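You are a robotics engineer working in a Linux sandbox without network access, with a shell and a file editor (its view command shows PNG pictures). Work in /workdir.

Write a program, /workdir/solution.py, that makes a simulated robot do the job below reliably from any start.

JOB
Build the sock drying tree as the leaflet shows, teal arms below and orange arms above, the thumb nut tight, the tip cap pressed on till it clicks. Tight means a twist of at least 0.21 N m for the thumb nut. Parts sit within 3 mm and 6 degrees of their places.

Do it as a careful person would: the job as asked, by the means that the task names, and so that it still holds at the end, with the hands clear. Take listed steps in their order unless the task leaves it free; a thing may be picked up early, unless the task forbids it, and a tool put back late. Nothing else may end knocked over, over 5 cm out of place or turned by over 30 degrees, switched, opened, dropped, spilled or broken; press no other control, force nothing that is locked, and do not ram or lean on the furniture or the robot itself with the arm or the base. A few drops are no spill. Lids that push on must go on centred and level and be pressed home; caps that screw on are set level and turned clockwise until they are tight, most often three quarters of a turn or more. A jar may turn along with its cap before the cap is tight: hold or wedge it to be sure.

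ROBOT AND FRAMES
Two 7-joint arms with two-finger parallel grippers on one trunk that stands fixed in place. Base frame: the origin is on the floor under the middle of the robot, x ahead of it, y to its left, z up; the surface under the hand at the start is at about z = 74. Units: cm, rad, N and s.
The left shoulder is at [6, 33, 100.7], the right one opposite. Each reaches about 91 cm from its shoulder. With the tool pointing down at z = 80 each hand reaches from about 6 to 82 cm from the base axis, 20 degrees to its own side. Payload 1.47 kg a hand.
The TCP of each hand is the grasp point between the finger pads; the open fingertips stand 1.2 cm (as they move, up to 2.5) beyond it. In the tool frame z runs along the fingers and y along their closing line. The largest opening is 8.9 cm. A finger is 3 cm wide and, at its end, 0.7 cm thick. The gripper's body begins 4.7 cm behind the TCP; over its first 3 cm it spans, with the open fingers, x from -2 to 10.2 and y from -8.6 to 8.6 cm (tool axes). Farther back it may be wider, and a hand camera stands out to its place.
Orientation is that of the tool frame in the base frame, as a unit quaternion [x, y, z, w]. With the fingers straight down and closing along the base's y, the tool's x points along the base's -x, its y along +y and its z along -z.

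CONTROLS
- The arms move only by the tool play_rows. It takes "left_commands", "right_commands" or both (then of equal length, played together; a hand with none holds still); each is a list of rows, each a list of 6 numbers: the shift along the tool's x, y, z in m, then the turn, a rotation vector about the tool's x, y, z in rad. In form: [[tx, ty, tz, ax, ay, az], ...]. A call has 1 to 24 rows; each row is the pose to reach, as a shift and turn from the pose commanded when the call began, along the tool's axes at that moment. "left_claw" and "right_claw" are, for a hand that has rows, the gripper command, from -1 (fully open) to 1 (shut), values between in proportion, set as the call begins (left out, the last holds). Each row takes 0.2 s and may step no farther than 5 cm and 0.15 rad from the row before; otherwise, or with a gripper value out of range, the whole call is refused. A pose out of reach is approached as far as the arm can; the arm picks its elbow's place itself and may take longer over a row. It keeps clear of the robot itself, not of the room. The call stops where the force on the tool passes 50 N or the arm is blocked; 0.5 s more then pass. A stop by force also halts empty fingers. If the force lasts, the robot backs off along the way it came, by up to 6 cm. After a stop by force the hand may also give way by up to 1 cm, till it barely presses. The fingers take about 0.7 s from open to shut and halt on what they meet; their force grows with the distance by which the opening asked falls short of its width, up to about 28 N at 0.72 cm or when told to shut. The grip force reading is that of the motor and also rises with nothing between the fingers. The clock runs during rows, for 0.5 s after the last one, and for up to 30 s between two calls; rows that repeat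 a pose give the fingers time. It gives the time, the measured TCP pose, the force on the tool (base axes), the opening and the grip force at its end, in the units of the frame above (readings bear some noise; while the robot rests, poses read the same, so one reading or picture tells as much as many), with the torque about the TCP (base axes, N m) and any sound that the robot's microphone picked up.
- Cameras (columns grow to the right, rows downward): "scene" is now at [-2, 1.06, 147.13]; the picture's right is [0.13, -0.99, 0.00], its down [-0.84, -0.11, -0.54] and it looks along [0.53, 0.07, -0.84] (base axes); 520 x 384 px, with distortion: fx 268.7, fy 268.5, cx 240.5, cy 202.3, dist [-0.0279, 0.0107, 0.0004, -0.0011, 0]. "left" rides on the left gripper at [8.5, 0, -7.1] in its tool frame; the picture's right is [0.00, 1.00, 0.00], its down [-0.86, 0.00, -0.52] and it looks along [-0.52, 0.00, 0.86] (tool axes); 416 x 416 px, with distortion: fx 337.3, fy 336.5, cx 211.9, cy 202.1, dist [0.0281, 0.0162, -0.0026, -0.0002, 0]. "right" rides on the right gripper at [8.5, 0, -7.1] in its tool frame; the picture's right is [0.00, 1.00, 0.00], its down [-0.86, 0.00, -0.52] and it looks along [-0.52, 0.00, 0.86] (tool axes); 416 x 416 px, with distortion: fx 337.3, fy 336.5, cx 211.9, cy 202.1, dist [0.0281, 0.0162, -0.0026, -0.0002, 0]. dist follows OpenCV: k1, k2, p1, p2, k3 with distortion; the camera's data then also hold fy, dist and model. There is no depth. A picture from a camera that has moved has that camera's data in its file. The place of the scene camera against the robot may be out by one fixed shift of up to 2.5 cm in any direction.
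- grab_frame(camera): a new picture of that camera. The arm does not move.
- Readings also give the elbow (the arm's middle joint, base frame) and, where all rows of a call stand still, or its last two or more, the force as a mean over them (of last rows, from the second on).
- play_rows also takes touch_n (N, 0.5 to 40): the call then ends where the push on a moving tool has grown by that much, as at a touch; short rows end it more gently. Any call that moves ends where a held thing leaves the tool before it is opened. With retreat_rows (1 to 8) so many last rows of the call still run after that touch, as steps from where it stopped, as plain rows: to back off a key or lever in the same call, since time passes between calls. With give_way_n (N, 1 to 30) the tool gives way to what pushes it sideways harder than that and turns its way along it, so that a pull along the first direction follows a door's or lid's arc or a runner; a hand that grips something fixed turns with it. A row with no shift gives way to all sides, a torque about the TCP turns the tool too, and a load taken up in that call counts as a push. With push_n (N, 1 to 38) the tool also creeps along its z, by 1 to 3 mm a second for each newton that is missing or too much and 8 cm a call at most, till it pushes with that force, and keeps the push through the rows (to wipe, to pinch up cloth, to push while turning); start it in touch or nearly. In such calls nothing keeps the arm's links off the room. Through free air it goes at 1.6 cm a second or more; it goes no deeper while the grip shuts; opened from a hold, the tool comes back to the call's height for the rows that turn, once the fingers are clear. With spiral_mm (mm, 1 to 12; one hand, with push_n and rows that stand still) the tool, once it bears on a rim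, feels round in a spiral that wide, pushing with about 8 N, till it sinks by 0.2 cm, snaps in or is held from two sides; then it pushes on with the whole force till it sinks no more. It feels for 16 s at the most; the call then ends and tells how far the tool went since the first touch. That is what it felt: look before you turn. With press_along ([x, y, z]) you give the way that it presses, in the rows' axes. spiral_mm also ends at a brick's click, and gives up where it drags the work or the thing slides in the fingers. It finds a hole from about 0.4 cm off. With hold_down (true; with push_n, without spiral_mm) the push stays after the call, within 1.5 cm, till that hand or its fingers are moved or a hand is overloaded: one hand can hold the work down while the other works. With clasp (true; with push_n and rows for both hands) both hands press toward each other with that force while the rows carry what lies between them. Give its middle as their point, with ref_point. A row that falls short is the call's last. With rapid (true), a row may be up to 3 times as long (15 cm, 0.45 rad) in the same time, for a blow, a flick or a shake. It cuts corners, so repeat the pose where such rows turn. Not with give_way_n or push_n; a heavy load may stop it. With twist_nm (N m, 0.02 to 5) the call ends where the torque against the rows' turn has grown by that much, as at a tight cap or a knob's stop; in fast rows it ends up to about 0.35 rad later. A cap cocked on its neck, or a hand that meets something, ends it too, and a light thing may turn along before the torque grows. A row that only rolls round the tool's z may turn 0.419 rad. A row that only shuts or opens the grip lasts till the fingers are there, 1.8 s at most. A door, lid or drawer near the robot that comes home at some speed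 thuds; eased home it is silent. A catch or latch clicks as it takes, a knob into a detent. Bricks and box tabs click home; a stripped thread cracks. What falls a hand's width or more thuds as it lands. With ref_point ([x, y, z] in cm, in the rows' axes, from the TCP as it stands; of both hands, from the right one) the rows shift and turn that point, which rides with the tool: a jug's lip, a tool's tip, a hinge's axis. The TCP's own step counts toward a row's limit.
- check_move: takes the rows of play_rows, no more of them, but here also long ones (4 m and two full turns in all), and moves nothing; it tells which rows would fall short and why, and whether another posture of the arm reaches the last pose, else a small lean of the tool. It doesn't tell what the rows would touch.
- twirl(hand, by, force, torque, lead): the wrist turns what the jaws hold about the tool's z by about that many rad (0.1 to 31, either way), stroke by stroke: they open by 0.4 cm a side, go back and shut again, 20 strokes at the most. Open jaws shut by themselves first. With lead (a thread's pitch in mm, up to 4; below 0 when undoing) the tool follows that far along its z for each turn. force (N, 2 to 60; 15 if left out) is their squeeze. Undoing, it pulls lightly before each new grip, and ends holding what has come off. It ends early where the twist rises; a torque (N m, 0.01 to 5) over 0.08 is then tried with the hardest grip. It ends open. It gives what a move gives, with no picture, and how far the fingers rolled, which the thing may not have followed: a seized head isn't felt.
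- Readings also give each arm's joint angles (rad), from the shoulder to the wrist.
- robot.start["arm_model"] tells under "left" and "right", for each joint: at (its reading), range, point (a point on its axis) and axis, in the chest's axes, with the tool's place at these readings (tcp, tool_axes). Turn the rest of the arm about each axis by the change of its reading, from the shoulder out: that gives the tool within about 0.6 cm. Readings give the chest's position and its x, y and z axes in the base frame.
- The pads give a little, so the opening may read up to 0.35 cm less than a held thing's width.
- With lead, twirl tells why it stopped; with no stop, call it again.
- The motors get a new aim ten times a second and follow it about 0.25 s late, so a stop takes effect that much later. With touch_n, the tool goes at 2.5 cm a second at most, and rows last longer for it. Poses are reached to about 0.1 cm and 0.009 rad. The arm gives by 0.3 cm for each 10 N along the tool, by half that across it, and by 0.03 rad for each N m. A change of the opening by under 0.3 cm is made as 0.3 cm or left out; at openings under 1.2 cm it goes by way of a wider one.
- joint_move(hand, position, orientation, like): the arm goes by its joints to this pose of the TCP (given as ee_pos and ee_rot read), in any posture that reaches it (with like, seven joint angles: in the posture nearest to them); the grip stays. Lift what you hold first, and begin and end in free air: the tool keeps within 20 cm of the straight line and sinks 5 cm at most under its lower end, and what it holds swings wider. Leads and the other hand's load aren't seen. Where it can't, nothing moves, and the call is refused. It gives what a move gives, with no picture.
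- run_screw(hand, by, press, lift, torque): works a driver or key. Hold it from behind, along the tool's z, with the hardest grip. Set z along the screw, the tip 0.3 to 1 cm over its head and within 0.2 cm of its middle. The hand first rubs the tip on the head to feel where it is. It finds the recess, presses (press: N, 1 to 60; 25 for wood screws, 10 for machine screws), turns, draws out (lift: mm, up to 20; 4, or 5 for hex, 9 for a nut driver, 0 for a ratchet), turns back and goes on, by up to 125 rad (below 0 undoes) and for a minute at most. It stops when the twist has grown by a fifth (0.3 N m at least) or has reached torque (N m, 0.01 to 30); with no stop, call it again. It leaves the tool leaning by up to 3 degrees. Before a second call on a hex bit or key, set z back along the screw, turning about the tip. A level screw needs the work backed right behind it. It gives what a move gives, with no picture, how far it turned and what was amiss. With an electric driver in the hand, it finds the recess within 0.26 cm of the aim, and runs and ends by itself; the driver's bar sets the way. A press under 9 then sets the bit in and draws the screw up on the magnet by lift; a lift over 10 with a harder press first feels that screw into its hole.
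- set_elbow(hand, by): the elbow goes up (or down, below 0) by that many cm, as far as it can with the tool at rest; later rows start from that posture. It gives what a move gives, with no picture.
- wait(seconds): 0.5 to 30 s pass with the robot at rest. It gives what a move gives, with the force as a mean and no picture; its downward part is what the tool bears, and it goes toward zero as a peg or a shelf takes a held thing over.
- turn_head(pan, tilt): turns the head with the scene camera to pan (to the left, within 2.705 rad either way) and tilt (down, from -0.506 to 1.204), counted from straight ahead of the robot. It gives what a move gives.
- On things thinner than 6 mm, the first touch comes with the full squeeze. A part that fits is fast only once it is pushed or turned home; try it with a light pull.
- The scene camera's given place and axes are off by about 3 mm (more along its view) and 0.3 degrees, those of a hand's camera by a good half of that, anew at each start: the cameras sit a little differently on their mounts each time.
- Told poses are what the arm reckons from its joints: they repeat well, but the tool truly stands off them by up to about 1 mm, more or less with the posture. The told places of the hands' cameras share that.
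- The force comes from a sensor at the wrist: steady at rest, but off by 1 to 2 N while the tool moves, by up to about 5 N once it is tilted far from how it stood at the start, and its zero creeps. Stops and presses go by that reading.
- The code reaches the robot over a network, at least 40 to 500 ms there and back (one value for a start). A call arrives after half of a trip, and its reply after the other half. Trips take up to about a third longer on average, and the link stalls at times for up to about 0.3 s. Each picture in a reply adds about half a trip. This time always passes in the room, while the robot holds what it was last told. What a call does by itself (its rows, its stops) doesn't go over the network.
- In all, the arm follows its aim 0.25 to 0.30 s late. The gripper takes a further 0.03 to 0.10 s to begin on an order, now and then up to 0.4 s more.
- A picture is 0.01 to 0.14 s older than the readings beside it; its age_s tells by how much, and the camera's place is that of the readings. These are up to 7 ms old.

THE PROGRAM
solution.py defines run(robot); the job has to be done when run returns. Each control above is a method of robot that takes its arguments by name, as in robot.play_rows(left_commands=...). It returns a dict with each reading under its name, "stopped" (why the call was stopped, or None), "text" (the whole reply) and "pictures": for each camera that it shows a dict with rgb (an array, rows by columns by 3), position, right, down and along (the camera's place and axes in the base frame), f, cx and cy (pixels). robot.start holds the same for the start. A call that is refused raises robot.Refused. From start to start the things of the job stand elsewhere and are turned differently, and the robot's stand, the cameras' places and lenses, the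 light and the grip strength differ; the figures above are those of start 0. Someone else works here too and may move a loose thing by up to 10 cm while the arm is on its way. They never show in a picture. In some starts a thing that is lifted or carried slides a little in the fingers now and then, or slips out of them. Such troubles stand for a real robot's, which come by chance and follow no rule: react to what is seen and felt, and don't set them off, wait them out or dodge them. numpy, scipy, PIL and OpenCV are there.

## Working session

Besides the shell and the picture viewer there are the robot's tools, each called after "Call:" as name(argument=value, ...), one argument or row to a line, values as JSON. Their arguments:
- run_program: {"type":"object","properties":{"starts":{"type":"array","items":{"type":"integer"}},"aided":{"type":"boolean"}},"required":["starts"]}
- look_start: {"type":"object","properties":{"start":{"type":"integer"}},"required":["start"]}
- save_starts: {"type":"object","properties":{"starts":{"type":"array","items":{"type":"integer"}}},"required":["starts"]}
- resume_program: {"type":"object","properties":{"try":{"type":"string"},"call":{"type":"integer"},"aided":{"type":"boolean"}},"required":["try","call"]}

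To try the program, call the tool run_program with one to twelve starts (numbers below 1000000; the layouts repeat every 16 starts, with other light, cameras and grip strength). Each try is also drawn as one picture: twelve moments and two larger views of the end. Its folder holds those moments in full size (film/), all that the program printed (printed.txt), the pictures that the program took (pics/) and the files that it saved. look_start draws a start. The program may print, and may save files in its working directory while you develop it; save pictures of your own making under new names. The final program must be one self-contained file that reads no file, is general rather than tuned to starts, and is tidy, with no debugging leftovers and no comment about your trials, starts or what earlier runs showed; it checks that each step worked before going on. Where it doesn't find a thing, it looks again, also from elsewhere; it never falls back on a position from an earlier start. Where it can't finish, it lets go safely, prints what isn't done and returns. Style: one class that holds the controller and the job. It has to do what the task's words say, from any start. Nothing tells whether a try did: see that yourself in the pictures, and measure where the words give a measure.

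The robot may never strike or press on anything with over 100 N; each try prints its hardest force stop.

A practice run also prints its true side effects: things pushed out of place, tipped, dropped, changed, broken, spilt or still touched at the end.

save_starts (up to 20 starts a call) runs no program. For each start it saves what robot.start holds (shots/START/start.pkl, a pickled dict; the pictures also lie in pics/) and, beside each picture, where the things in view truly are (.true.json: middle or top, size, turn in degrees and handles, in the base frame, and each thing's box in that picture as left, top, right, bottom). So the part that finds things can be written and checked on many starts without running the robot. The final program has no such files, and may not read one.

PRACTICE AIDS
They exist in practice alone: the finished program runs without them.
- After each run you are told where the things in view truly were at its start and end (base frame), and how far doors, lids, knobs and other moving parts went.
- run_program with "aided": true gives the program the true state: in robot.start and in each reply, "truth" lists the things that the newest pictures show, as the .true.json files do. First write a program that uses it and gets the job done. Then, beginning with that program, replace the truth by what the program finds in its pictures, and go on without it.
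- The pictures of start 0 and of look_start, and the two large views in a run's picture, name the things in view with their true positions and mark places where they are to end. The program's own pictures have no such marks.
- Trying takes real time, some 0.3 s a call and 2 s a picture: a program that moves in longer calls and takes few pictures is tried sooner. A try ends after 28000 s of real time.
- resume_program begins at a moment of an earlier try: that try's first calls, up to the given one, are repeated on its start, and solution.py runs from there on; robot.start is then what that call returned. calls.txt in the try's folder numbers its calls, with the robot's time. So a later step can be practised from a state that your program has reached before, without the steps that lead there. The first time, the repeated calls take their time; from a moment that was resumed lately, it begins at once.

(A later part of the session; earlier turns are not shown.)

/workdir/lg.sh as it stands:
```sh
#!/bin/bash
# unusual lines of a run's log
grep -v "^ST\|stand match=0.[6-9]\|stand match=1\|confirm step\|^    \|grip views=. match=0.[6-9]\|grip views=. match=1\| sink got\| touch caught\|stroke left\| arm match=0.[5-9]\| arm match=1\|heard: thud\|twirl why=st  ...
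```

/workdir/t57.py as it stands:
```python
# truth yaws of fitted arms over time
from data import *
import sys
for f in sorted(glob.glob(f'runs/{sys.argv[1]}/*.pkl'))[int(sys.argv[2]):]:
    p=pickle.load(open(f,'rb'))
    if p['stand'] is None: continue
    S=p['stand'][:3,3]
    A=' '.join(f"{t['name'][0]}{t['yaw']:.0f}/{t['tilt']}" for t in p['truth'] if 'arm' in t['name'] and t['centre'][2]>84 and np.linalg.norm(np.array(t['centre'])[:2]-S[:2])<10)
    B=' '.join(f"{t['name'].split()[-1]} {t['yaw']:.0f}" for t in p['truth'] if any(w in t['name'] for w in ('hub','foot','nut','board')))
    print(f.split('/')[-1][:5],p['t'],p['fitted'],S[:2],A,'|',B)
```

Call:
run_program(
  starts=[81,85,86,90,84,87,93,94,95,97,98,99],
  aided=true,
)

```text
start 81: the program ran to its end; ended at 1402 s after 759 calls; force stops 0; side effects: none; picture: runs/043_start81/film.png
truly, at the start (base frame, cm): long spacer middle [57.7, 17.5, 75.4], turned 91.0 degrees; teal hub middle [53.4, 49.2, 75.5], turned 172.0 degrees; teal clip arm middle [27.3, 33.3, 77.5], turned 90.0 degrees; teal clip arm middle [31.8, 33.3, 77.5], turned 90.0 degrees; teal clip arm middle [36.3, 33.3, 77.5], turned 90.0 degrees; teal clip arm middle [44.3, 37.7, 76.9], turned 91.0 degrees; lock disc middle [49.3, 32.7, 76.3], turned -90.0 degrees; short spacer middle [46.0, -5.6, 77.7], turned 6.0 degrees; orange hub middle [30.7, -25.8, 76.0], turned -24.0 degrees; orange clip arm middle [27.3, -15.3, 77.5], turned -90.0 degrees; orange clip arm middle [38.5, -16.1, 76.9], turned -26.0 degrees; orange clip arm middle [48.8, -34.4, 75.7], turned 59.0 degrees; orange clip arm middle [48.3, -24.4, 76.9], turned 137.0 degrees; lock disc middle [49.3, -16.3, 76.3], turned -90.0 degrees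; thumb nut middle [30.9, -6.3, 75.9], turned 50.0 degrees; yellow tip cap middle [40.0, -8.3, 76.2], turned 135.0 degrees
truly, at the end (base frame, cm): long spacer middle [39.9, 8.3, 81.9], turned 105.0 degrees; teal hub middle [39.8, 8.2, 86.5], turned -90.0 degrees; teal clip arm middle [31.7, 8.2, 86.5], turned 180.0 degrees; teal clip arm middle [39.8, 16.3, 86.4], turned 90.0 degrees; teal clip arm middle [47.9, 8.2, 86.4], turned 0.0 degrees; teal clip arm middle [39.5, 0.1, 86.4], turned -92.0 degrees; lock disc middle [39.9, 8.2, 88.5], turned -74.0 degrees; short spacer middle [39.9, 8.3, 91.3], turned -178.0 degrees; orange hub middle [39.8, 8.2, 94.6], turned 90.0 degrees; orange clip arm middle [44.5, 3.6, 94.5], turned -45.0 degrees; orange clip arm middle [35.2, 3.6, 94.5], turned -135.0 degrees; orange clip arm middle [44.4, 12.9, 94.5], turned 45.0 degrees; orange clip arm middle [35.1, 12.8, 94.5], turned 135.0 degrees; lock disc middle [39.8, 8.3, 96.6], turned -24.0 degrees; thumb nut middle [39.8, 8.2, 97.6], turned -89.0 degrees; yellow tip cap middle [39.8, 8.2, 99.7], turned -155.0 degrees
The tree is built.
 real 2042 cpu 270 twist 0.29

start 85: the program ran to its end; ended at 1629 s after 784 calls; force stops 0; side effects: none; picture: runs/043_start85/film.png
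truly, at the start (base frame, cm): long spacer middle [62.4, 14.0, 78.9], turned -177.0 degrees; teal hub middle [60.6, 36.2, 76.0], turned 23.0 degrees; teal clip arm middle [37.3, 23.3, 77.5], turned 90.0 degrees; teal clip arm middle [47.8, 39.0, 76.6], turned 72.0 degrees; teal clip arm middle [46.3, 23.3, 77.5], turned 90.0 degrees; teal clip arm middle [50.8, 23.3, 77.5], turned 90.0 degrees; lock disc middle [59.3, 22.7, 76.3], turned -90.0 degrees; short spacer middle [68.7, 4.9, 75.4], turned 96.0 degrees; orange hub middle [60.5, -43.5, 75.4], turned 175.0 degrees; orange clip arm middle [37.3, -25.3, 77.5], turned -90.0 degrees; orange clip arm middle [46.7, -36.2, 76.9], turned -87.0 degrees; orange clip arm middle [46.7, -21.2, 77.2], turned -74.0 degrees; orange clip arm middle [52.0, -31.2, 77.4], turned -75.0 degrees; lock disc middle [59.3, -26.3, 76.3], turned -90.0 degrees; thumb nut middle [35.5, 7.3, 75.9], turned 17.0 degrees; yellow tip cap middle [37.3, -6.6, 76.2], turned 69.0 degrees
truly, at the end (base frame, cm): long spacer middle [49.8, -1.7, 81.9], turned -158.0 degrees; teal hub middle [49.7, -1.7, 86.5], turned -90.0 degrees; teal clip arm middle [49.7, 6.3, 86.4], turned 90.0 degrees; teal clip arm middle [41.7, -1.8, 86.4], turned -180.0 degrees; teal clip arm middle [49.7, -9.8, 86.4], turned -90.0 degrees; teal clip arm middle [57.8, -1.7, 86.4], turned 0.0 degrees; lock disc middle [49.8, -1.8, 88.5], turned -165.0 degrees; short spacer middle [49.8, -1.7, 91.3], turned -51.0 degrees; orange hub middle [49.8, -1.8, 94.6], turned 1.0 degrees; orange clip arm middle [45.1, 2.8, 94.5], turned 136.0 degrees; orange clip arm middle [54.5, -6.4, 94.5], turned -45.0 degrees; orange clip arm middle [45.1, -6.4, 94.5], turned -135.0 degrees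; orange clip arm middle [54.4, 2.9, 94.5], turned 45.0 degrees; lock disc middle [49.7, -1.7, 96.6], turned -39.0 degrees; thumb nut middle [49.8, -1.8, 97.6], turned 143.0 degrees; yellow tip cap middle [49.8, -1.8, 99.7], turned -147.0 degrees
The tree is built.
 real 2094 cpu 207 twist 0.30

start 86: the program ran to its end; ended at 1723 s after 786 calls; force stops 0; side effects: none; picture: runs/043_start86/film.png
truly, at the start (base frame, cm): long spacer middle [53.4, 20.9, 78.9], turned 151.0 degrees; teal hub middle [49.6, 40.0, 76.0], turned -93.0 degrees; teal clip arm middle [26.7, 34.0, 77.6], turned -80.0 degrees; teal clip arm middle [37.7, 37.8, 76.9], turned -179.0 degrees; teal clip arm middle [36.3, 28.3, 77.5], turned 90.0 degrees; teal clip arm middle [40.8, 28.3, 77.5], turned 90.0 degrees; lock disc middle [49.3, 27.7, 76.3], turned -90.0 degrees; short spacer middle [58.2, 0.3, 75.4], turned 96.0 degrees; orange hub middle [54.8, -35.6, 75.7], turned -124.0 degrees; orange clip arm middle [27.3, -20.4, 77.5], turned -90.0 degrees; orange clip arm middle [31.8, -20.4, 77.5], turned -90.0 degrees; orange clip arm middle [27.6, -31.1, 76.9], turned -150.0 degrees; orange clip arm middle [44.6, -18.5, 76.9], turned -90.0 degrees; lock disc middle [49.3, -21.3, 76.3], turned -90.0 degrees; thumb nut middle [26.8, 8.4, 75.9], turned 153.0 degrees; yellow tip cap middle [21.5, 22.2, 75.0], turned -107.0 degrees
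truly, at the end (base frame, cm): long spacer middle [39.9, 3.2, 81.9], turned -103.0 degrees; teal hub middle [39.8, 3.2, 86.5], turned 0.0 degrees; teal clip arm middle [31.7, 3.2, 86.4], turned 180.0 degrees; teal clip arm middle [39.8, -4.9, 86.4], turned -90.0 degrees; teal clip arm middle [39.8, 11.3, 86.4], turned 90.0 degrees; lock disc middle [39.8, 3.2, 88.5], turned -1.0 degrees; short spacer middle [39.8, 3.2, 91.3], turned -166.0 degrees; orange hub middle [39.8, 3.2, 94.6], turned -89.0 degrees; orange clip arm middle [35.1, 7.8, 94.5], turned 135.0 degrees; orange clip arm middle [44.5, -1.4, 94.5], turned -45.0 degrees; orange clip arm middle [44.4, 7.9, 94.5], turned 45.0 degrees; orange clip arm middle [35.2, -1.5, 94.5], turned -134.0 degrees; lock disc middle [39.9, 3.2, 96.6], turned -115.0 degrees; thumb nut middle [39.8, 3.2, 97.6], turned 20.0 degrees; yellow tip cap middle [39.8, 3.2, 99.7], turned 160.0 degrees
The tree is built.
 real 2187 cpu 253 twist 0.28

start 90: the program ran to its end; ended at 2478 s after 1158 calls; force stops 2, the hardest at 58 N; side effects: none; picture: runs/043_start90/film.png
truly, at the start (base frame, cm): long spacer middle [55.4, 20.9, 77.7], turned 79.0 degrees; teal hub middle [38.8, 41.3, 76.0], turned 80.0 degrees; teal clip arm middle [27.3, 28.3, 77.5], turned 90.0 degrees; teal clip arm middle [31.8, 28.3, 77.5], turned 90.0 degrees; teal clip arm middle [52.2, 39.3, 76.9], turned 99.0 degrees; teal clip arm middle [40.8, 28.3, 77.5], turned 90.0 degrees; lock disc middle [49.3, 27.7, 76.3], turned -90.0 degrees; short spacer middle [57.0, -2.0, 75.4], turned 88.0 degrees; orange hub middle [45.0, -37.5, 75.6], turned 171.0 degrees; orange clip arm middle [36.5, -19.8, 77.5], turned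 -96.0 degrees; orange clip arm middle [56.5, -28.8, 75.7], turned -106.0 degrees; orange clip arm middle [36.0, -35.3, 76.8], turned -130.0 degrees; orange clip arm middle [27.3, -21.2, 77.5], turned 93.0 degrees; lock disc middle [49.3, -21.3, 76.3], turned -90.0 degrees; thumb nut middle [23.0, 0.0, 75.4], turned 146.0 degrees; yellow tip cap middle [28.4, 10.5, 76.2], turned -122.0 degrees
truly, at the end (base frame, cm): long spacer middle [40.0, 3.5, 81.9], turned 164.0 degrees; teal hub middle [39.9, 3.5, 86.5], turned 83.0 degrees; teal clip arm middle [31.8, 4.0, 86.4], turned 177.0 degrees; teal clip arm middle [41.5, 11.4, 86.4], turned 77.0 degrees; teal clip arm middle [38.8, -4.5, 86.4], turned -98.0 degrees; teal clip arm middle [47.9, 2.5, 86.4], turned -7.0 degrees; lock disc middle [39.9, 3.4, 96.6], turned 163.0 degrees; short spacer middle [39.9, 3.5, 91.3], turned -83.0 degrees; orange hub middle [39.9, 3.5, 94.6], turned 173.0 degrees; orange clip arm middle [45.1, 7.5, 94.5], turned 37.0 degrees; orange clip arm middle [34.7, -0.5, 94.5], turned -142.0 degrees; orange clip arm middle [43.9, -1.7, 94.5], turned -52.0 degrees; orange clip arm middle [35.4, 8.3, 94.5], turned 135.0 degrees; lock disc middle [39.9, 3.6, 88.5], turned -34.0 degrees; thumb nut middle [39.9, 3.5, 97.6], turned 26.0 degrees; yellow tip cap middle [32.1, 18.5, 76.2], turned -66.0 degrees
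Not done: tip cap
^^^^^^^^^^
  File "solution.py", line 2113, in add
    p=SockTree.add(s,name); show(s,p); print(f'== {len(s.fitted())} t={s.reply["t"]} calls={s.robot.k}')
  File "solution.py", line 2010, in add
    raise RuntimeError(f"the {name} could not be fitted")
RuntimeError: the tip cap could not be fitted
 real 2951 cpu 470 twist 0.32

start 84: the program ran to its end; ended at 1665 s after 772 calls; force stops 0; side effects: none; picture: runs/043_start84/film.png
truly, at the start (base frame, cm): long spacer middle [66.2, -7.1, 77.7], turned -31.0 degrees; teal hub middle [47.1, 37.5, 75.9], turned -82.0 degrees; teal clip arm middle [37.3, 23.3, 77.5], turned 90.0 degrees; teal clip arm middle [41.8, 23.3, 77.5], turned 90.0 degrees; teal clip arm middle [46.3, 23.3, 77.5], turned 90.0 degrees; teal clip arm middle [50.8, 23.3, 77.5], turned 90.0 degrees; lock disc middle [59.3, 22.7, 76.3], turned -90.0 degrees; short spacer middle [66.9, 0.4, 76.5], turned -127.0 degrees; orange hub middle [55.8, -36.2, 76.0], turned -149.0 degrees; orange clip arm middle [37.3, -25.3, 77.5], turned -90.0 degrees; orange clip arm middle [41.8, -25.3, 77.5], turned -90.0 degrees; orange clip arm middle [46.3, -25.3, 77.5], turned -90.0 degrees; orange clip arm middle [50.8, -25.3, 77.5], turned -90.0 degrees; lock disc middle [59.3, -26.3, 76.3], turned -90.0 degrees; thumb nut middle [35.2, -3.5, 75.9], turned -6.0 degrees; yellow tip cap middle [35.0, 5.0, 76.2], turned 171.0 degrees
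truly, at the end (base frame, cm): long spacer middle [49.9, -1.7, 81.9], turned 107.0 degrees; teal hub middle [49.8, -1.8, 86.5], turned -90.0 degrees; teal clip arm middle [41.7, -1.8, 86.4], turned -180.0 degrees; teal clip arm middle [49.8, 6.3, 86.5], turned 89.0 degrees; teal clip arm middle [49.7, -9.8, 86.4], turned -90.0 degrees; teal clip arm middle [57.9, -1.9, 86.4], turned -1.0 degrees; lock disc middle [49.8, -1.7, 96.6], turned -87.0 degrees; short spacer middle [49.8, -1.7, 91.3], turned 0.0 degrees; orange hub middle [49.8, -1.8, 94.6], turned 0.0 degrees; orange clip arm middle [45.3, 2.9, 94.5], turned 133.0 degrees; orange clip arm middle [54.4, -6.5, 94.5], turned -45.0 degrees; orange clip arm middle [45.0, -6.3, 94.5], turned -138.0 degrees; orange clip arm middle [54.5, 2.8, 94.5], turned 44.0 degrees; lock disc middle [49.8, -1.8, 88.5], turned 56.0 degrees; thumb nut middle [49.8, -1.8, 97.6], turned 57.0 degrees; yellow tip cap middle [49.8, -1.8, 99.7], turned -117.0 degrees
The tree is built.
 real 2137 cpu 214 twist 0.29

start 87: the program ran to its end; ended at 1943 s after 902 calls; force stops 0; side effects: none; picture: runs/043_start87/film.png
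truly, at the start (base frame, cm): long spacer middle [60.6, 29.0, 77.7], turned -81.0 degrees; teal hub middle [50.5, 49.5, 75.5], turned 93.0 degrees; teal clip arm middle [62.1, 44.0, 75.1], turned 48.0 degrees; teal clip arm middle [36.8, 33.3, 77.5], turned 90.0 degrees; teal clip arm middle [41.3, 33.3, 77.5], turned 90.0 degrees; teal clip arm middle [45.8, 33.3, 77.5], turned 90.0 degrees; lock disc middle [54.3, 32.7, 76.3], turned -90.0 degrees; short spacer middle [58.2, 5.3, 77.7], turned -159.0 degrees; orange hub middle [61.1, -32.6, 74.8], turned -77.0 degrees; orange clip arm middle [36.7, -17.3, 77.5], turned 70.0 degrees; orange clip arm middle [44.4, -28.8, 76.9], turned 74.0 degrees; orange clip arm middle [60.9, -13.4, 75.7], turned -101.0 degrees; orange clip arm middle [57.4, -25.8, 76.9], turned 180.0 degrees; lock disc middle [54.3, -16.3, 76.3], turned -90.0 degrees; thumb nut middle [28.0, 34.0, 75.5], turned 132.0 degrees; yellow tip cap middle [30.3, 8.9, 76.2], turned -51.0 degrees
truly, at the end (base frame, cm): long spacer middle [44.9, 8.2, 81.9], turned 16.0 degrees; teal hub middle [44.8, 8.3, 86.5], turned 180.0 degrees; teal clip arm middle [36.7, 8.4, 86.4], turned 179.0 degrees; teal clip arm middle [44.7, 0.2, 86.4], turned -90.0 degrees; teal clip arm middle [44.8, 16.3, 86.4], turned 90.0 degrees; teal clip arm middle [52.8, 8.3, 86.4], turned 1.0 degrees; lock disc middle [44.8, 8.2, 96.6], turned -100.0 degrees; short spacer middle [44.8, 8.3, 91.3], turned -30.0 degrees; orange hub middle [44.8, 8.3, 94.6], turned 89.0 degrees; orange clip arm middle [49.4, 12.9, 94.5], turned 45.0 degrees; orange clip arm middle [40.2, 12.9, 94.5], turned 135.0 degrees; orange clip arm middle [40.1, 3.7, 94.5], turned -136.0 degrees; orange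 clip arm middle [49.4, 3.6, 94.5], turned -45.0 degrees; lock disc middle [44.8, 8.3, 88.5], turned -122.0 degrees; thumb nut middle [44.8, 8.3, 97.6], turned -46.0 degrees; yellow tip cap middle [44.8, 8.3, 99.7], turned -53.0 degrees
 2382/281 come near at=[40 -42 112]
   slow travel True 21 [ 40. -42. 112.]
The tree is built.
 real 2388 cpu 281 twist 0.32

start 93: the program ran to its end; ended at 1846 s after 862 calls; force stops 0; side effects: none; picture: runs/043_start93/film.png
truly, at the start (base frame, cm): long spacer middle [57.6, 4.6, 75.4], turned 91.0 degrees; teal hub middle [51.2, 33.1, 75.7], turned 129.0 degrees; teal clip arm middle [27.3, 18.3, 77.5], turned 90.0 degrees; teal clip arm middle [31.8, 18.3, 77.5], turned 90.0 degrees; teal clip arm middle [38.0, 27.9, 77.3], turned 89.0 degrees; teal clip arm middle [40.8, 18.3, 77.5], turned 90.0 degrees; lock disc middle [49.3, 17.7, 76.3], turned -90.0 degrees; short spacer middle [57.8, -4.0, 75.4], turned -94.0 degrees; orange hub middle [56.8, -42.3, 75.4], turned 100.0 degrees; orange clip arm middle [45.4, -48.7, 75.7], turned -133.0 degrees; orange clip arm middle [27.0, -30.3, 77.5], turned -67.0 degrees; orange clip arm middle [31.5, -38.2, 76.9], turned -176.0 degrees; orange clip arm middle [40.3, -35.1, 77.5], turned 102.0 degrees; lock disc middle [49.3, -31.3, 76.3], turned -90.0 degrees; thumb nut middle [39.6, -19.2, 75.9], turned 65.0 degrees; yellow tip cap middle [44.7, -22.6, 76.2], turned -178.0 degrees
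truly, at the end (base frame, cm): long spacer middle [39.7, -6.7, 81.9], turned -104.0 degrees; teal hub middle [39.8, -6.8, 86.5], turned -180.0 degrees; teal clip arm middle [31.7, -6.8, 86.4], turned -180.0 degrees; teal clip arm middle [39.8, 1.3, 86.4], turned 90.0 degrees; teal clip arm middle [39.8, -14.9, 86.4], turned -90.0 degrees; teal clip arm middle [47.9, -6.8, 86.4], turned 0.0 degrees; lock disc middle [39.9, -6.8, 88.5], turned 14.0 degrees; short spacer middle [39.8, -6.8, 91.3], turned 164.0 degrees; orange hub middle [39.8, -6.7, 94.6], turned -179.0 degrees; orange clip arm middle [44.4, -2.0, 94.5], turned 46.0 degrees; orange clip arm middle [44.5, -11.3, 94.5], turned -44.0 degrees; orange clip arm middle [35.1, -2.2, 94.5], turned 136.0 degrees; orange clip arm middle [35.3, -11.5, 94.5], turned -134.0 degrees; lock disc middle [39.9, -6.7, 96.6], turned -8.0 degrees; thumb nut middle [39.8, -6.8, 97.6], turned 87.0 degrees; yellow tip cap middle [39.8, -6.8, 99.7], turned 121.0 degrees
The tree is built.
 real 2246 cpu 279 twist 0.28

start 94: the program ran to its end; ended at 1704 s after 794 calls; force stops 0; side effects: none; picture: runs/043_start94/film.png
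truly, at the start (base frame, cm): long spacer middle [60.7, 11.2, 77.7], turned 154.0 degrees; teal hub middle [46.8, 49.4, 75.5], turned 173.0 degrees; teal clip arm middle [32.3, 33.3, 77.5], turned 90.0 degrees; teal clip arm middle [36.8, 33.3, 77.5], turned 90.0 degrees; teal clip arm middle [44.4, 37.1, 77.3], turned 133.0 degrees; teal clip arm middle [59.5, 49.7, 75.7], turned 97.0 degrees; lock disc middle [54.3, 32.7, 76.3], turned -90.0 degrees; short spacer middle [61.2, 3.5, 76.5], turned -137.0 degrees; orange hub middle [58.3, -30.1, 76.0], turned 70.0 degrees; orange clip arm middle [46.2, -31.6, 75.7], turned -13.0 degrees; orange clip arm middle [36.8, -15.3, 77.5], turned -90.0 degrees; orange clip arm middle [61.9, -13.5, 75.7], turned -94.0 degrees; orange clip arm middle [45.1, -16.6, 77.5], turned 80.0 degrees; lock disc middle [54.3, -16.3, 76.3], turned -90.0 degrees; thumb nut middle [35.6, 22.7, 75.9], turned 8.0 degrees; yellow tip cap middle [39.0, -3.5, 76.2], turned 37.0 degrees
truly, at the end (base frame, cm): long spacer middle [44.9, 8.2, 81.9], turned -82.0 degrees; teal hub middle [44.9, 8.2, 86.5], turned 89.0 degrees; teal clip arm middle [45.1, 16.3, 86.4], turned 89.0 degrees; teal clip arm middle [53.0, 8.1, 86.4], turned -1.0 degrees; teal clip arm middle [44.8, 0.2, 86.4], turned -91.0 degrees; teal clip arm middle [36.9, 8.4, 86.4], turned 179.0 degrees; lock disc middle [45.0, 8.3, 88.5], turned 13.0 degrees; short spacer middle [45.0, 8.2, 91.3], turned -1.0 degrees; orange hub middle [45.0, 8.3, 94.6], turned 180.0 degrees; orange clip arm middle [40.4, 13.0, 94.5], turned 134.0 degrees; orange clip arm middle [49.6, 3.6, 94.5], turned -45.0 degrees; orange clip arm middle [49.7, 12.9, 94.5], turned 44.0 degrees; orange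 clip arm middle [40.3, 3.7, 94.5], turned -135.0 degrees; lock disc middle [44.9, 8.2, 96.6], turned -25.0 degrees; thumb nut middle [44.9, 8.3, 97.6], turned -95.0 degrees; yellow tip cap middle [44.9, 8.3, 99.7], turned -24.0 degrees
The tree is built.
 real 2215 cpu 213 twist 0.29

start 95: the program ran to its end; ended at 1415 s after 787 calls; force stops 0; side effects: none; picture: runs/043_start95/film.png
truly, at the start (base frame, cm): long spacer middle [59.3, 26.9, 77.7], turned 41.0 degrees; teal hub middle [53.2, 31.3, 76.0], turned 0.0 degrees; teal clip arm middle [27.3, 23.3, 77.5], turned 90.0 degrees; teal clip arm middle [31.1, 32.3, 76.9], turned 5.0 degrees; teal clip arm middle [36.3, 23.3, 77.5], turned 90.0 degrees; teal clip arm middle [40.8, 23.3, 77.5], turned 90.0 degrees; lock disc middle [49.3, 22.7, 76.3], turned -90.0 degrees; short spacer middle [51.1, 1.0, 77.7], turned -177.0 degrees; orange hub middle [57.5, -33.5, 74.8], turned -97.0 degrees; orange clip arm middle [27.3, -25.4, 77.5], turned -90.0 degrees; orange clip arm middle [40.2, -34.6, 76.9], turned -167.0 degrees; orange clip arm middle [47.1, -42.6, 75.7], turned -11.0 degrees; orange clip arm middle [40.8, -25.4, 77.5], turned -90.0 degrees; lock disc middle [49.3, -26.3, 76.3], turned -90.0 degrees; thumb nut middle [37.5, -16.6, 75.9], turned 23.0 degrees; yellow tip cap middle [24.9, 3.8, 76.2], turned -94.0 degrees
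truly, at the end (base frame, cm): long spacer middle [39.8, -1.8, 81.9], turned 128.0 degrees; teal hub middle [39.8, -1.8, 86.5], turned 90.0 degrees; teal clip arm middle [31.7, -1.8, 86.4], turned 180.0 degrees; teal clip arm middle [39.7, -9.9, 86.4], turned -90.0 degrees; teal clip arm middle [39.8, 6.2, 86.4], turned 90.0 degrees; teal clip arm middle [47.9, -1.9, 86.4], turned -1.0 degrees; lock disc middle [39.8, -1.8, 96.6], turned -175.0 degrees; short spacer middle [39.8, -1.8, 91.3], turned 138.0 degrees; orange hub middle [39.8, -1.9, 94.6], turned 0.0 degrees; orange clip arm middle [44.4, -6.6, 94.5], turned -45.0 degrees; orange clip arm middle [35.1, -6.5, 94.5], turned -136.0 degrees; orange clip arm middle [35.2, 2.9, 94.5], turned 134.0 degrees; orange clip arm middle [44.5, 2.7, 94.5], turned 45.0 degrees; lock disc middle [39.8, -1.8, 88.5], turned 72.0 degrees; thumb nut middle [39.8, -1.8, 97.6], turned 96.0 degrees; yellow tip cap middle [39.8, -1.8, 99.7], turned 26.0 degrees
The tree is built.
 real 1925 cpu 202 twist 0.29

start 97: the program ran to its end; ended at 1463 s after 785 calls; force stops 0; side effects: none; picture: runs/043_start97/film.png
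truly, at the start (base frame, cm): long spacer middle [57.7, 17.5, 75.4], turned 91.0 degrees; teal hub middle [53.4, 49.2, 75.5], turned 172.0 degrees; teal clip arm middle [27.3, 33.3, 77.5], turned 90.0 degrees; teal clip arm middle [31.8, 33.3, 77.5], turned 90.0 degrees; teal clip arm middle [36.3, 33.3, 77.5], turned 90.0 degrees; teal clip arm middle [44.3, 37.7, 76.9], turned 91.0 degrees; lock disc middle [49.3, 32.7, 76.3], turned -90.0 degrees; short spacer middle [46.0, -5.6, 77.7], turned 6.0 degrees; orange hub middle [30.7, -25.8, 76.0], turned -24.0 degrees; orange clip arm middle [27.3, -15.3, 77.5], turned -90.0 degrees; orange clip arm middle [38.5, -16.1, 76.9], turned -26.0 degrees; orange clip arm middle [48.8, -34.4, 75.7], turned 59.0 degrees; orange clip arm middle [48.3, -24.4, 76.9], turned 137.0 degrees; lock disc middle [49.3, -16.3, 76.3], turned -90.0 degrees; thumb nut middle [30.9, -6.3, 75.9], turned 50.0 degrees; yellow tip cap middle [40.0, -8.3, 76.2], turned 135.0 degrees
truly, at the end (base frame, cm): long spacer middle [39.8, 8.2, 81.9], turned 104.0 degrees; teal hub middle [39.8, 8.2, 86.5], turned -90.0 degrees; teal clip arm middle [31.7, 8.2, 86.4], turned 180.0 degrees; teal clip arm middle [39.8, 16.3, 86.4], turned 90.0 degrees; teal clip arm middle [47.9, 8.2, 86.4], turned 0.0 degrees; teal clip arm middle [39.8, 0.1, 86.4], turned -90.0 degrees; lock disc middle [39.7, 8.2, 88.5], turned 15.0 degrees; short spacer middle [39.8, 8.2, 91.3], turned -156.0 degrees; orange hub middle [39.8, 8.2, 94.6], turned 91.0 degrees; orange clip arm middle [44.5, 3.6, 94.5], turned -44.0 degrees; orange clip arm middle [35.2, 3.5, 94.5], turned -134.0 degrees; orange clip arm middle [44.4, 12.9, 94.5], turned 45.0 degrees; orange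 clip arm middle [35.1, 12.8, 94.5], turned 136.0 degrees; lock disc middle [39.8, 8.2, 96.6], turned -114.0 degrees; thumb nut middle [39.8, 8.2, 97.6], turned 155.0 degrees; yellow tip cap middle [39.8, 8.2, 99.7], turned 172.0 degrees
 2036/266 follow ended left=3 joints=[0.57 -0.53 -0.59 2 -0.29 1.6 -2.05]
   slow travel True 6 [ 40. -42. 112.]
The tree is built.
 real 2047 cpu 271 twist 0.28

start 98: the program ran to its end; ended at 1399 s after 805 calls; force stops 0; side effects: none; picture: runs/043_start98/film.png
truly, at the start (base frame, cm): long spacer middle [56.6, 21.6, 78.9], turned 131.0 degrees; teal hub middle [55.2, 46.3, 76.0], turned 123.0 degrees; teal clip arm middle [37.3, 33.3, 77.5], turned 90.0 degrees; teal clip arm middle [41.8, 33.3, 77.5], turned 90.0 degrees; teal clip arm middle [46.3, 33.3, 77.5], turned 90.0 degrees; teal clip arm middle [42.5, 45.6, 76.9], turned -139.0 degrees; lock disc middle [59.3, 32.7, 76.3], turned -90.0 degrees; short spacer middle [60.7, -4.8, 77.7], turned -117.0 degrees; orange hub middle [51.3, -27.2, 76.0], turned 87.0 degrees; orange clip arm middle [37.3, -15.4, 77.5], turned -90.0 degrees; orange clip arm middle [49.3, -14.1, 77.4], turned -94.0 degrees; orange clip arm middle [61.5, -34.1, 75.7], turned -6.0 degrees; orange clip arm middle [35.2, -24.3, 76.8], turned 161.0 degrees; lock disc middle [59.3, -16.3, 76.3], turned -90.0 degrees; thumb nut middle [37.9, 4.8, 75.9], turned -145.0 degrees; yellow tip cap middle [48.6, -6.7, 76.2], turned -168.0 degrees
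truly, at the end (base frame, cm): long spacer middle [49.7, 8.2, 81.9], turned -101.0 degrees; teal hub middle [49.8, 8.3, 86.5], turned -180.0 degrees; teal clip arm middle [49.8, 0.2, 86.4], turned -91.0 degrees; teal clip arm middle [49.7, 16.3, 86.4], turned 90.0 degrees; teal clip arm middle [57.9, 8.2, 86.5], turned 0.0 degrees; teal clip arm middle [41.7, 8.2, 86.4], turned -180.0 degrees; lock disc middle [49.9, 8.2, 96.6], turned -100.0 degrees; short spacer middle [49.8, 8.2, 91.3], turned 29.0 degrees; orange hub middle [49.8, 8.2, 94.6], turned -1.0 degrees; orange clip arm middle [45.0, 3.7, 94.5], turned -137.0 degrees; orange clip arm middle [54.4, 3.5, 94.5], turned -45.0 degrees; orange clip arm middle [54.5, 12.7, 94.5], turned 44.0 degrees; orange clip arm middle [45.2, 12.8, 94.5], turned 135.0 degrees; lock disc middle [49.7, 8.2, 88.5], turned 15.0 degrees; thumb nut middle [49.7, 8.2, 97.6], turned 170.0 degrees; yellow tip cap middle [49.8, 8.2, 99.7], turned 55.0 degrees
   slow travel True 13 [ 40. -42. 112.]
The tree is built.
 real 1951 cpu 213 twist 0.37

start 99: the program ran to its end; ended at 1526 s after 767 calls; force stops 0; side effects: none; picture: runs/043_start99/film.png
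truly, at the start (base frame, cm): long spacer middle [61.1, 5.4, 77.7], turned -167.0 degrees; teal hub middle [35.3, 45.1, 76.0], turned 27.0 degrees; teal clip arm middle [32.3, 33.3, 77.5], turned 90.0 degrees; teal clip arm middle [36.8, 33.3, 77.5], turned 90.0 degrees; teal clip arm middle [51.5, 48.0, 76.6], turned 107.0 degrees; teal clip arm middle [45.8, 33.3, 77.5], turned 90.0 degrees; lock disc middle [54.3, 32.7, 76.3], turned -90.0 degrees; short spacer middle [51.8, -7.3, 77.7], turned 126.0 degrees; orange hub middle [54.0, -29.1, 76.0], turned -111.0 degrees; orange clip arm middle [35.0, -26.2, 76.9], turned 41.0 degrees; orange clip arm middle [34.1, -18.6, 76.9], turned -177.0 degrees; orange clip arm middle [47.1, -22.3, 76.9], turned 0.0 degrees; orange clip arm middle [45.8, -15.3, 77.5], turned -90.0 degrees; lock disc middle [54.3, -16.3, 76.3], turned -90.0 degrees; thumb nut middle [42.8, -3.3, 75.9], turned 171.0 degrees; yellow tip cap middle [30.9, 13.0, 76.2], turned 49.0 degrees
truly, at the end (base frame, cm): long spacer middle [44.7, 8.3, 81.9], turned -50.0 degrees; teal hub middle [44.8, 8.2, 86.5], turned -90.0 degrees; teal clip arm middle [36.7, 8.2, 86.4], turned -180.0 degrees; teal clip arm middle [44.8, 16.3, 86.4], turned 90.0 degrees; teal clip arm middle [44.8, 0.1, 86.4], turned -90.0 degrees; lock disc middle [44.8, 8.1, 88.5], turned 16.0 degrees; short spacer middle [44.8, 8.2, 91.3], turned 52.0 degrees; orange hub middle [44.8, 8.2, 94.6], turned 1.0 degrees; orange clip arm middle [40.2, 3.4, 94.5], turned -134.0 degrees; orange clip arm middle [40.0, 12.7, 94.5], turned 136.0 degrees; orange clip arm middle [49.5, 3.6, 94.5], turned -44.0 degrees; orange clip arm middle [49.3, 12.9, 94.5], turned 46.0 degrees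; lock disc middle [44.8, 8.1, 96.6], turned -114.0 degrees; thumb nut middle [44.8, 8.2, 97.6], turned 152.0 degrees; yellow tip cap middle [44.8, 8.2, 99.7], turned 36.0 degrees
   slow travel True 3 [ 40. -42. 112.]
The tree is built.
 real 2024 cpu 231 twist 0.30
```

```bash
cd /workdir; cp -r src src_bak9; ./lg.sh 043_start90 190 | grep -v "turned why\|twists\|slow travel" | sed -n '/== 13/,$p'
```

```text
== 13 t=1130.8 calls=557
 1481/184 foot turned=-0.22 heading=-0.00 sides=[-0.01 0.07 -0.07 -0.03 0.19 0.22 0.15 0.17]
 1481/184 sides errors=[-0.01 0.07 -0.07 -0.03 -0.01 0.03 -0.05 -0.03]
 1505/193 pick name=lock disc hand=left at=[49.22 27.56 76.26] grasp=[0 0 1.56] tilt=0 cost=1.54
== 14 t=1195.1 calls=590
 1550/197 pick name=thumb nut hand=left at=[22.85 0 75.45] grasp=[0.57 -0.15 2.21] tilt=15 cost=4.28
 1596/197 spiral got=[-0.13 0.12 -2.97] 
== 15 t=1341.7 calls=655
 1847/201 foot turned=-0.40 heading=-0.40 sides=[0.06 0.04 -0.04 -0.06 -0.01 -0.07 -0.21 0.02]
 1847/201 sides errors=[0.06 0.04 -0.04 -0.06 -0.06 -0.13 -0.27 -0.04]
 1875/205 foot turned=0.22 heading=-0.40 sides=[0.09 0.07 -0.01 -0.03 0.02 -0.04 0.13 0.03]
 1875/205 sides errors=[0.09 0.07 -0.01 -0.03 -0.03 -0.09 0.08 -0.02]
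 1904/205 turned 
 1945/209 foot turned=-0.30 heading=-0.70 sides=[0.08 0.05 -0 -0.02 -0.04 -0.09 0.07 -0.05]
 1975/218 pick name=tip cap hand=right at=[28.32 10.46 76.29] grasp=[0.22 0.06 2.03] tilt=15 cost=5.09
   PLAY failed right 729 short [27.46 10.51 83.75] gap 3.92
 1994/219 follow ended left=0 joints=[0.96 0.18 0.2 2.27 -0.43 0.6 -1.9]
   PLAY failed right 731 short [27.44 10.5  83.67] gap 3.96
 1998/219 follow ended left=0 joints=[0.97 0.18 0.2 2.28 -0.44 0.59 -1.89]
   PLAY failed right 733 short [27.4  10.47 83.59] gap 4.0
 2003/220 follow ended left=0 joints=[0.96 0.18 0.2 2.29 -0.43 0.59 -1.9]
 2016/220 close failed error=[0.66 -0.43 -2.69 -1.03 0.81 0.73] force=[0 -0.3 -0.2] stop=ght hand): the force on the tool changed by as much as was asked; the 
 2038/227 come near at=[28.38 10.49 89.48]
   PLAY failed left 750 short [28.87  9.95 90.94] gap 8.89
 2046/227 follow ended left=0 joints=[0.58 -0.47 0.23 2.66 0.09 0.9 0.95]
   PLAY failed left 752 short [28.56 10.13 90.68] gap 8.89
 2053/227 follow ended left=0 joints=[0.58 -0.48 0.23 2.68 0.09 0.9 0.97]
   PLAY failed left 754 stopped in row 3 (left hand): the force on the tool passed its limit at 58 N (the readings are from after the stop); the commanded pose is now the mea [28.64 10.24 90
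 2059/227 follow ended left=0 joints=[0.57 -0.48 0.24 2.68 0.09 0.89 0.97]
 2073/234 pick name=tip cap hand=left at=[28.31 10.44 76.28] grasp=[0.33 0.33 2.21] tilt=30 cost=5.99
   PLAY failed left 776 stopped in row 5 (left hand): the held thing left the tool; the commanded pose is now the measured one [ 26.59  15.64 111.43] gap 0.0
 2106/238 follow ended left=0 joints=[0.01 -0.96 0.22 2.4 0.53 1.55 -1.25]
 2106/238 dropped name=tip cap at=[26.59 15.64 111.43]
 2122/243 moved name=tip cap by=[-1.14 6.16 -0.89]
 2149/251 no plan name=tip cap at=[25.52 21.72 76.23] axis=[0.08 0.36 -0.93]
 2150/253 pick name=tip cap hand=right at=[25.52 21.72 76.23] grasp=[0.28 -1.06 -2.4] tilt=150 cost=8.83
 2180/254 put down name=tip cap at=[31.83 18.17 76.35]
 2193/257 no plan name=tip cap at=[31.8 18.12 76.26] axis=[-0 -0 -1]
 2195/259 pick name=tip cap hand=left at=[31.8 18.12 76.26] grasp=[0.78 -0.78 -2.4] tilt=150 cost=8.36
   PLAY failed left 829 short [34.86 20.95 83.58] gap 3.87
 2203/259 follow ended left=0 joints=[-0.68 -0.11 0.8 2.55 0.58 1.06 0.5]
   PLAY failed left 831 short [34.85 20.98 83.44] gap 3.96
 2209/259 follow ended left=0 joints=[-0.68 -0.1 0.81 2.55 0.57 1.06 0.52]
   PLAY failed left 833 short [34.85 21.03 83.37] gap 3.96
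 2214/259 follow ended left=0 joints=[-0.69 -0.08 0.81 2.54 0.56 1.06 0.53]
   PLAY failed left 835 stopped in row 2 (left hand): the force on the tool passed its limit at 52 N (the readings are from after the stop); the commanded pose is now the mea [34.92 21.04 83
 2220/259 follow ended left=0 joints=[-0.69 -0.1 0.81 2.56 0.59 1.04 0.5]
 2249/262 come near at=[33.02 19.67 94.59]
 2258/264 no plan name=tip cap at=[31.81 18.11 76.27] axis=[0 0 -1]
 2263/269 pick name=tip cap hand=right at=[31.81 18.11 76.27] grasp=[-0.28 -1.06 -2.4] tilt=150 cost=9.01
 2305/271 put down name=tip cap at=[31.77 18.16 76.14]
 2317/273 no plan name=tip cap at=[30.89 17.85 76.31] axis=[-0.01 -0 -1]
 2324/280 pick name=tip cap hand=right at=[30.89 17.85 76.31] grasp=[-1.06 -0.28 -2.4] tilt=150 cost=9.33
 2372/301 no plan name=tip cap at=[30.91 17.85 76.29] axis=[0 0 -1]
 2377/306 pick name=tip cap hand=left at=[30.91 17.85 76.29] grasp=[0.78 -0.78 -2.4] tilt=150 cost=9.59
   PLAY failed left 901 short [33.86 20.35 83.72] gap 3.87
 2384/306 follow ended left=0 joints=[0.13 -0.12 0.03 2.6 0.51 1.01 0.57]
   PLAY failed left 903 short [33.83 20.63 83.52] gap 3.96
 2389/306 follow ended left=0 joints=[0.12 -0.1 0.02 2.59 0.51 1.02 0.58]
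   PLAY failed left 905 short [32.57 20.2  81.92] gap 3.76
 2394/306 follow ended left=0 joints=[0.13 -0.02 0.04 2.56 0.47 1.05 0.64]
 2415/307 put down name=tip cap at=[31.77 18.23 76.42]
 2434/310 unsure name=tip cap views=2 score=1.24
 2447/314 no plan name=tip cap at=[31.74 18.18 76.33] axis=[-0.01 0 -1]
 2453/320 pick name=tip cap hand=right at=[31.74 18.18 76.33] grasp=[-0.78 0.78 -2.4] tilt=150 cost=9.65
 2475/330 come near at=[29.24 15.63 83.08]
 2504/332 put down name=tip cap at=[31.78 18.13 76.03]
 2520/343 come near at=[40 -42 112]
 2539/347 come near at=[33.05 19.64 94.35]
 2546/350 no plan name=tip cap at=[31.92 18.12 76.32] axis=[0.01 0.01 -1]
 2552/356 pick name=tip cap hand=right at=[31.92 18.12 76.32] grasp=[-1.06 -0.28 -2.4] tilt=150 cost=10.04
 2601/380 no plan name=tip cap at=[31.89 18.09 76.26] axis=[-0 -0 -1]
 2606/384 pick name=tip cap hand=right at=[31.89 18.09 76.26] grasp=[-0.78 0.78 -2.4] tilt=150 cost=10.79
 2619/390 come near at=[29.35 15.55 83]
   PLAY failed right 1012 short [30.16 18.15 82.75] gap 2.0
   PLAY failed right 1015 short [30.13 18.16 82.73] gap 3.19
 2647/393 put down name=tip cap at=[31.84 18.18 80.8]
 2656/399 come near at=[40 -42 112]
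 2672/401 unsure name=tip cap views=2 score=1.23
 2693/411 moved name=tip cap by=[-0.06 -0 -4.42]
 2703/414 no plan name=tip cap at=[31.76 18.15 76.35] axis=[-0 -0 -1]
 2708/419 pick name=tip cap hand=left at=[31.76 18.15 76.35] grasp=[0.78 -0.78 -2.4] tilt=150 cost=10.65
   PLAY failed left 1046 short [34.76 20.66 83.78] gap 3.92
 2716/419 follow ended left=0 joints=[0.85 -0.12 -0.71 2.57 0.43 0.99 0.63]
   PLAY failed left 1048 short [34.76 20.92 83.53] gap 4.0
 2721/419 follow ended left=0 joints=[0.84 -0.1 -0.72 2.56 0.44 1 0.62]
   PLAY failed left 1050 short [34.62 20.84 83.47] gap 4.07
 2726/419 follow ended left=0 joints=[0.85 -0.1 -0.71 2.56 0.44 1 0.64]
   PLAY failed left 1052 short [34.58 20.78 83.39] gap 4.11
 2732/419 follow ended left=0 joints=[0.85 -0.09 -0.71 2.56 0.44 1 0.63]
 2741/419 close failed error=[-0.49 -1.1 -1.54 7.33 -2.05 -2.05] force=[0.5 -0.4 0.8] stop=ft hand): the force on the tool changed by as much as was asked; the c
 2778/423 no plan name=tip cap at=[31.77 18.15 76.32] axis=[0.01 -0 -1]
 2788/432 pick name=tip cap hand=right at=[31.77 18.15 76.32] grasp=[-0.28 -1.06 -2.4] tilt=150 cost=11.62
 2828/436 put down name=tip cap at=[31.72 18.26 76.29]
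 2846/443 no plan name=tip cap at=[31.66 18.15 76.27] axis=[-0.01 0.01 -1]
 2855/451 pick name=tip cap hand=right at=[31.66 18.15 76.27] grasp=[-1.06 0.28 -2.4] tilt=150 cost=11.90
 2891/455 put down name=tip cap at=[31.83 18.15 76.02]
 2905/458 no plan name=tip cap at=[31.9 18.08 76.28] axis=[-0 0 -1]
 2912/465 pick name=tip cap hand=left at=[31.9 18.08 76.28] grasp=[0.78 -0.78 -2.4] tilt=150 cost=12.57
 2935/466 put down name=tip cap at=[31.7 18.15 76.63]
Traceback (most recent call last):
  File "solution.py", line 2151, in run
  File "solution.py", line 2051, in build
  File "solution.py", line 2018, in add_cap
  File "solution.py", line 2113, in add
  File "solution.py", line 2010, in add
RuntimeError: the tip cap could not be fitted
```

```bash
cd /workdir && for r in 81 84; do echo $r; grep "foot turned\|true up\|== 1[3-6]\|sides errors" runs/043_start$r/log.txt | cut -c1-150;  python3 t57.py 043_start$r -22 | cut -d' ' -f3,5- | sed 's/^\([0-9]*\).*\]/\1/' | uniq; done
```

```text
81
 968/122 sides errors=[0.04 -0.01 -0 -0.04]
== 13 t=1028.2 calls=548
 1496/224 foot turned=-0.01 heading=0.00 sides=[0.06 -0 -0.05 -0.04 -0.07 -0.02 -0.05 -0.01]
 1496/224 sides errors=[0.06 -0 -0.05 -0.04 -0.27 -0.22 -0.25 -0.2]
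 1523/227 foot turned=0.04 heading=0.00 sides=[0.06 -0.01 -0.03 -0.03 0.26 0.22 0.21 0.27]
 1523/227 sides errors=[0.06 -0.01 -0.03 -0.03 0.07 0.03 0.01 0.07]
== 14 t=1114.0 calls=597
== 15 t=1242.8 calls=660
 1816/242 foot turned=-0.08 heading=-0.08 sides=[0.1 -0.02 -0.04 -0.02 0.06 0.09 0.03 0.08]
 1816/242 sides errors=[0.1 -0.02 -0.04 -0.02 0 0.04 -0.03 0.02]
 1883/246 foot turned=-0.01 heading=-0.09 sides=[0.1 -0.04 -0.04 0 0.03 0.1 0.06 0.03]
== 16 t=1352.8 calls=731
 1974/266 foot turned=0.00 heading=-0.09 sides=[0.11 -0.04 -0.05 -0.25 0.04 0.1 0.05 0.03]
14 t-180/3 t90/3 t0/3 t-90/3 o-43/3 o-133/3 o47/3 o137/3 | hub -90 hub 92 nut 50
14 t-180/3 t90/3 t0/3 t-90/3 o-43/3 o-133/3 o47/3 o137/3 | hub -90 hub 92 nut -85
14 t180/0 t90/0 t0/0 t-90/1 o-45/0 o-135/0 o45/0 o135/0 | hub -90 hub 91 nut -61
15 t180/0 t90/0 t0/0 t-90/1 o-45/0 o-135/0 o45/0 o135/0 | hub -90 hub 91 nut -61
15 t180/0 t90/0 t0/0 t-90/1 o-45/0 o-135/0 o45/0 o135/0 | hub -90 hub 90 nut -89
15 t180/0 t90/0 t0/0 t-92/1 o-45/0 o-135/0 o45/0 o135/0 | hub -90 hub 90 nut -89
16 t180/0 t90/0 t0/0 t-92/1 o-45/0 o-135/0 o45/0 o135/0 | hub -90 hub 90 nut -89
16 t180/0 t90/0 t0/0 t-92/0 o-45/0 o-135/0 o45/0 o135/0 | hub -90 hub 90 nut -89
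84
 954/128 sides errors=[0.02 0 -0.05 0.04]
== 13 t=1180.8 calls=548
 1511/168 foot turned=-0.01 heading=0.00 sides=[-0.02 0.04 0.01 -0.02 -0.05 -0.08 0.04 0.06]
 1511/168 sides errors=[-0.02 0.04 0.01 -0.02 -0.24 -0.27 -0.16 -0.14]
 1539/172 foot turned=-0.03 heading=0.00 sides=[-0.02 0.03 0.02 -0.02 0.2 0.19 0.3 0.29]
 1539/172 sides errors=[-0.02 0.03 0.02 -0.02 0.01 -0 0.1 0.09]
== 14 t=1273.7 calls=594
== 15 t=1426.4 calls=658
 1890/188 foot turned=-0.18 heading=-0.18 sides=[-0.04 0.05 0.1 -0.1 -0.12 -0.02 0.1 -0.11]
 1890/188 sides errors=[-0.04 0.05 0.1 -0.1 -0.18 -0.08 0.04 -0.17]
 1916/192 foot turned=-0.01 heading=-0.18 sides=[-0.05 0.05 0.09 -0.09 0.06 0.1 0.2 -0.02]
 1916/192 sides errors=[-0.05 0.05 0.09 -0.09 0.01 0.04 0.14 -0.08]
 2000/195 foot turned=-0.39 heading=-0.58 sides=[-0.02 0.05 0.1 -0.09 -0.08 -0.07 0.02 -0.16]
== 16 t=1607.0 calls=745
 2087/211 foot turned=0.05 heading=-0.58 sides=[0.01 0.03 0.07 -0.06 -0.08 -0.05 -0 -0.15]
14 t-180/3 t90/3 t-90/3 t0/3 o137/3 o-43/3 o-133/3 o47/3 | hub -90 hub 2 nut -6
14 t-180/3 t90/3 t-90/3 t0/3 o137/3 o-43/3 o-133/3 o47/3 | hub -90 hub 2 nut 114
14 t-179/0 t90/0 t-90/0 t-1/0 o133/0 o-45/0 o-137/0 o45/0 | hub -90 hub 0 nut 132
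15 t-179/0 t90/0 t-90/0 t-1/0 o133/0 o-45/0 o-137/0 o45/0 | hub -90 hub 0 nut 132
15 t-179/0 t90/0 t-90/0 t-1/0 o135/0 o-44/0 o-136/0 o46/0 | hub -90 hub 1 nut 133
15 t-180/0 t89/0 t-90/0 t-1/0 o133/0 o-46/0 o-138/0 o44/0 | hub -90 hub 0 nut 57
15 t-180/0 t89/0 t-90/0 t-1/0 o133/0 o-45/0 o-138/0 o44/0 | hub -90 hub 0 nut 57
16 t-180/0 t89/0 t-90/0 t-1/0 o133/0 o-45/0 o-138/0 o44/0 | hub -90 hub 0 nut 57
```

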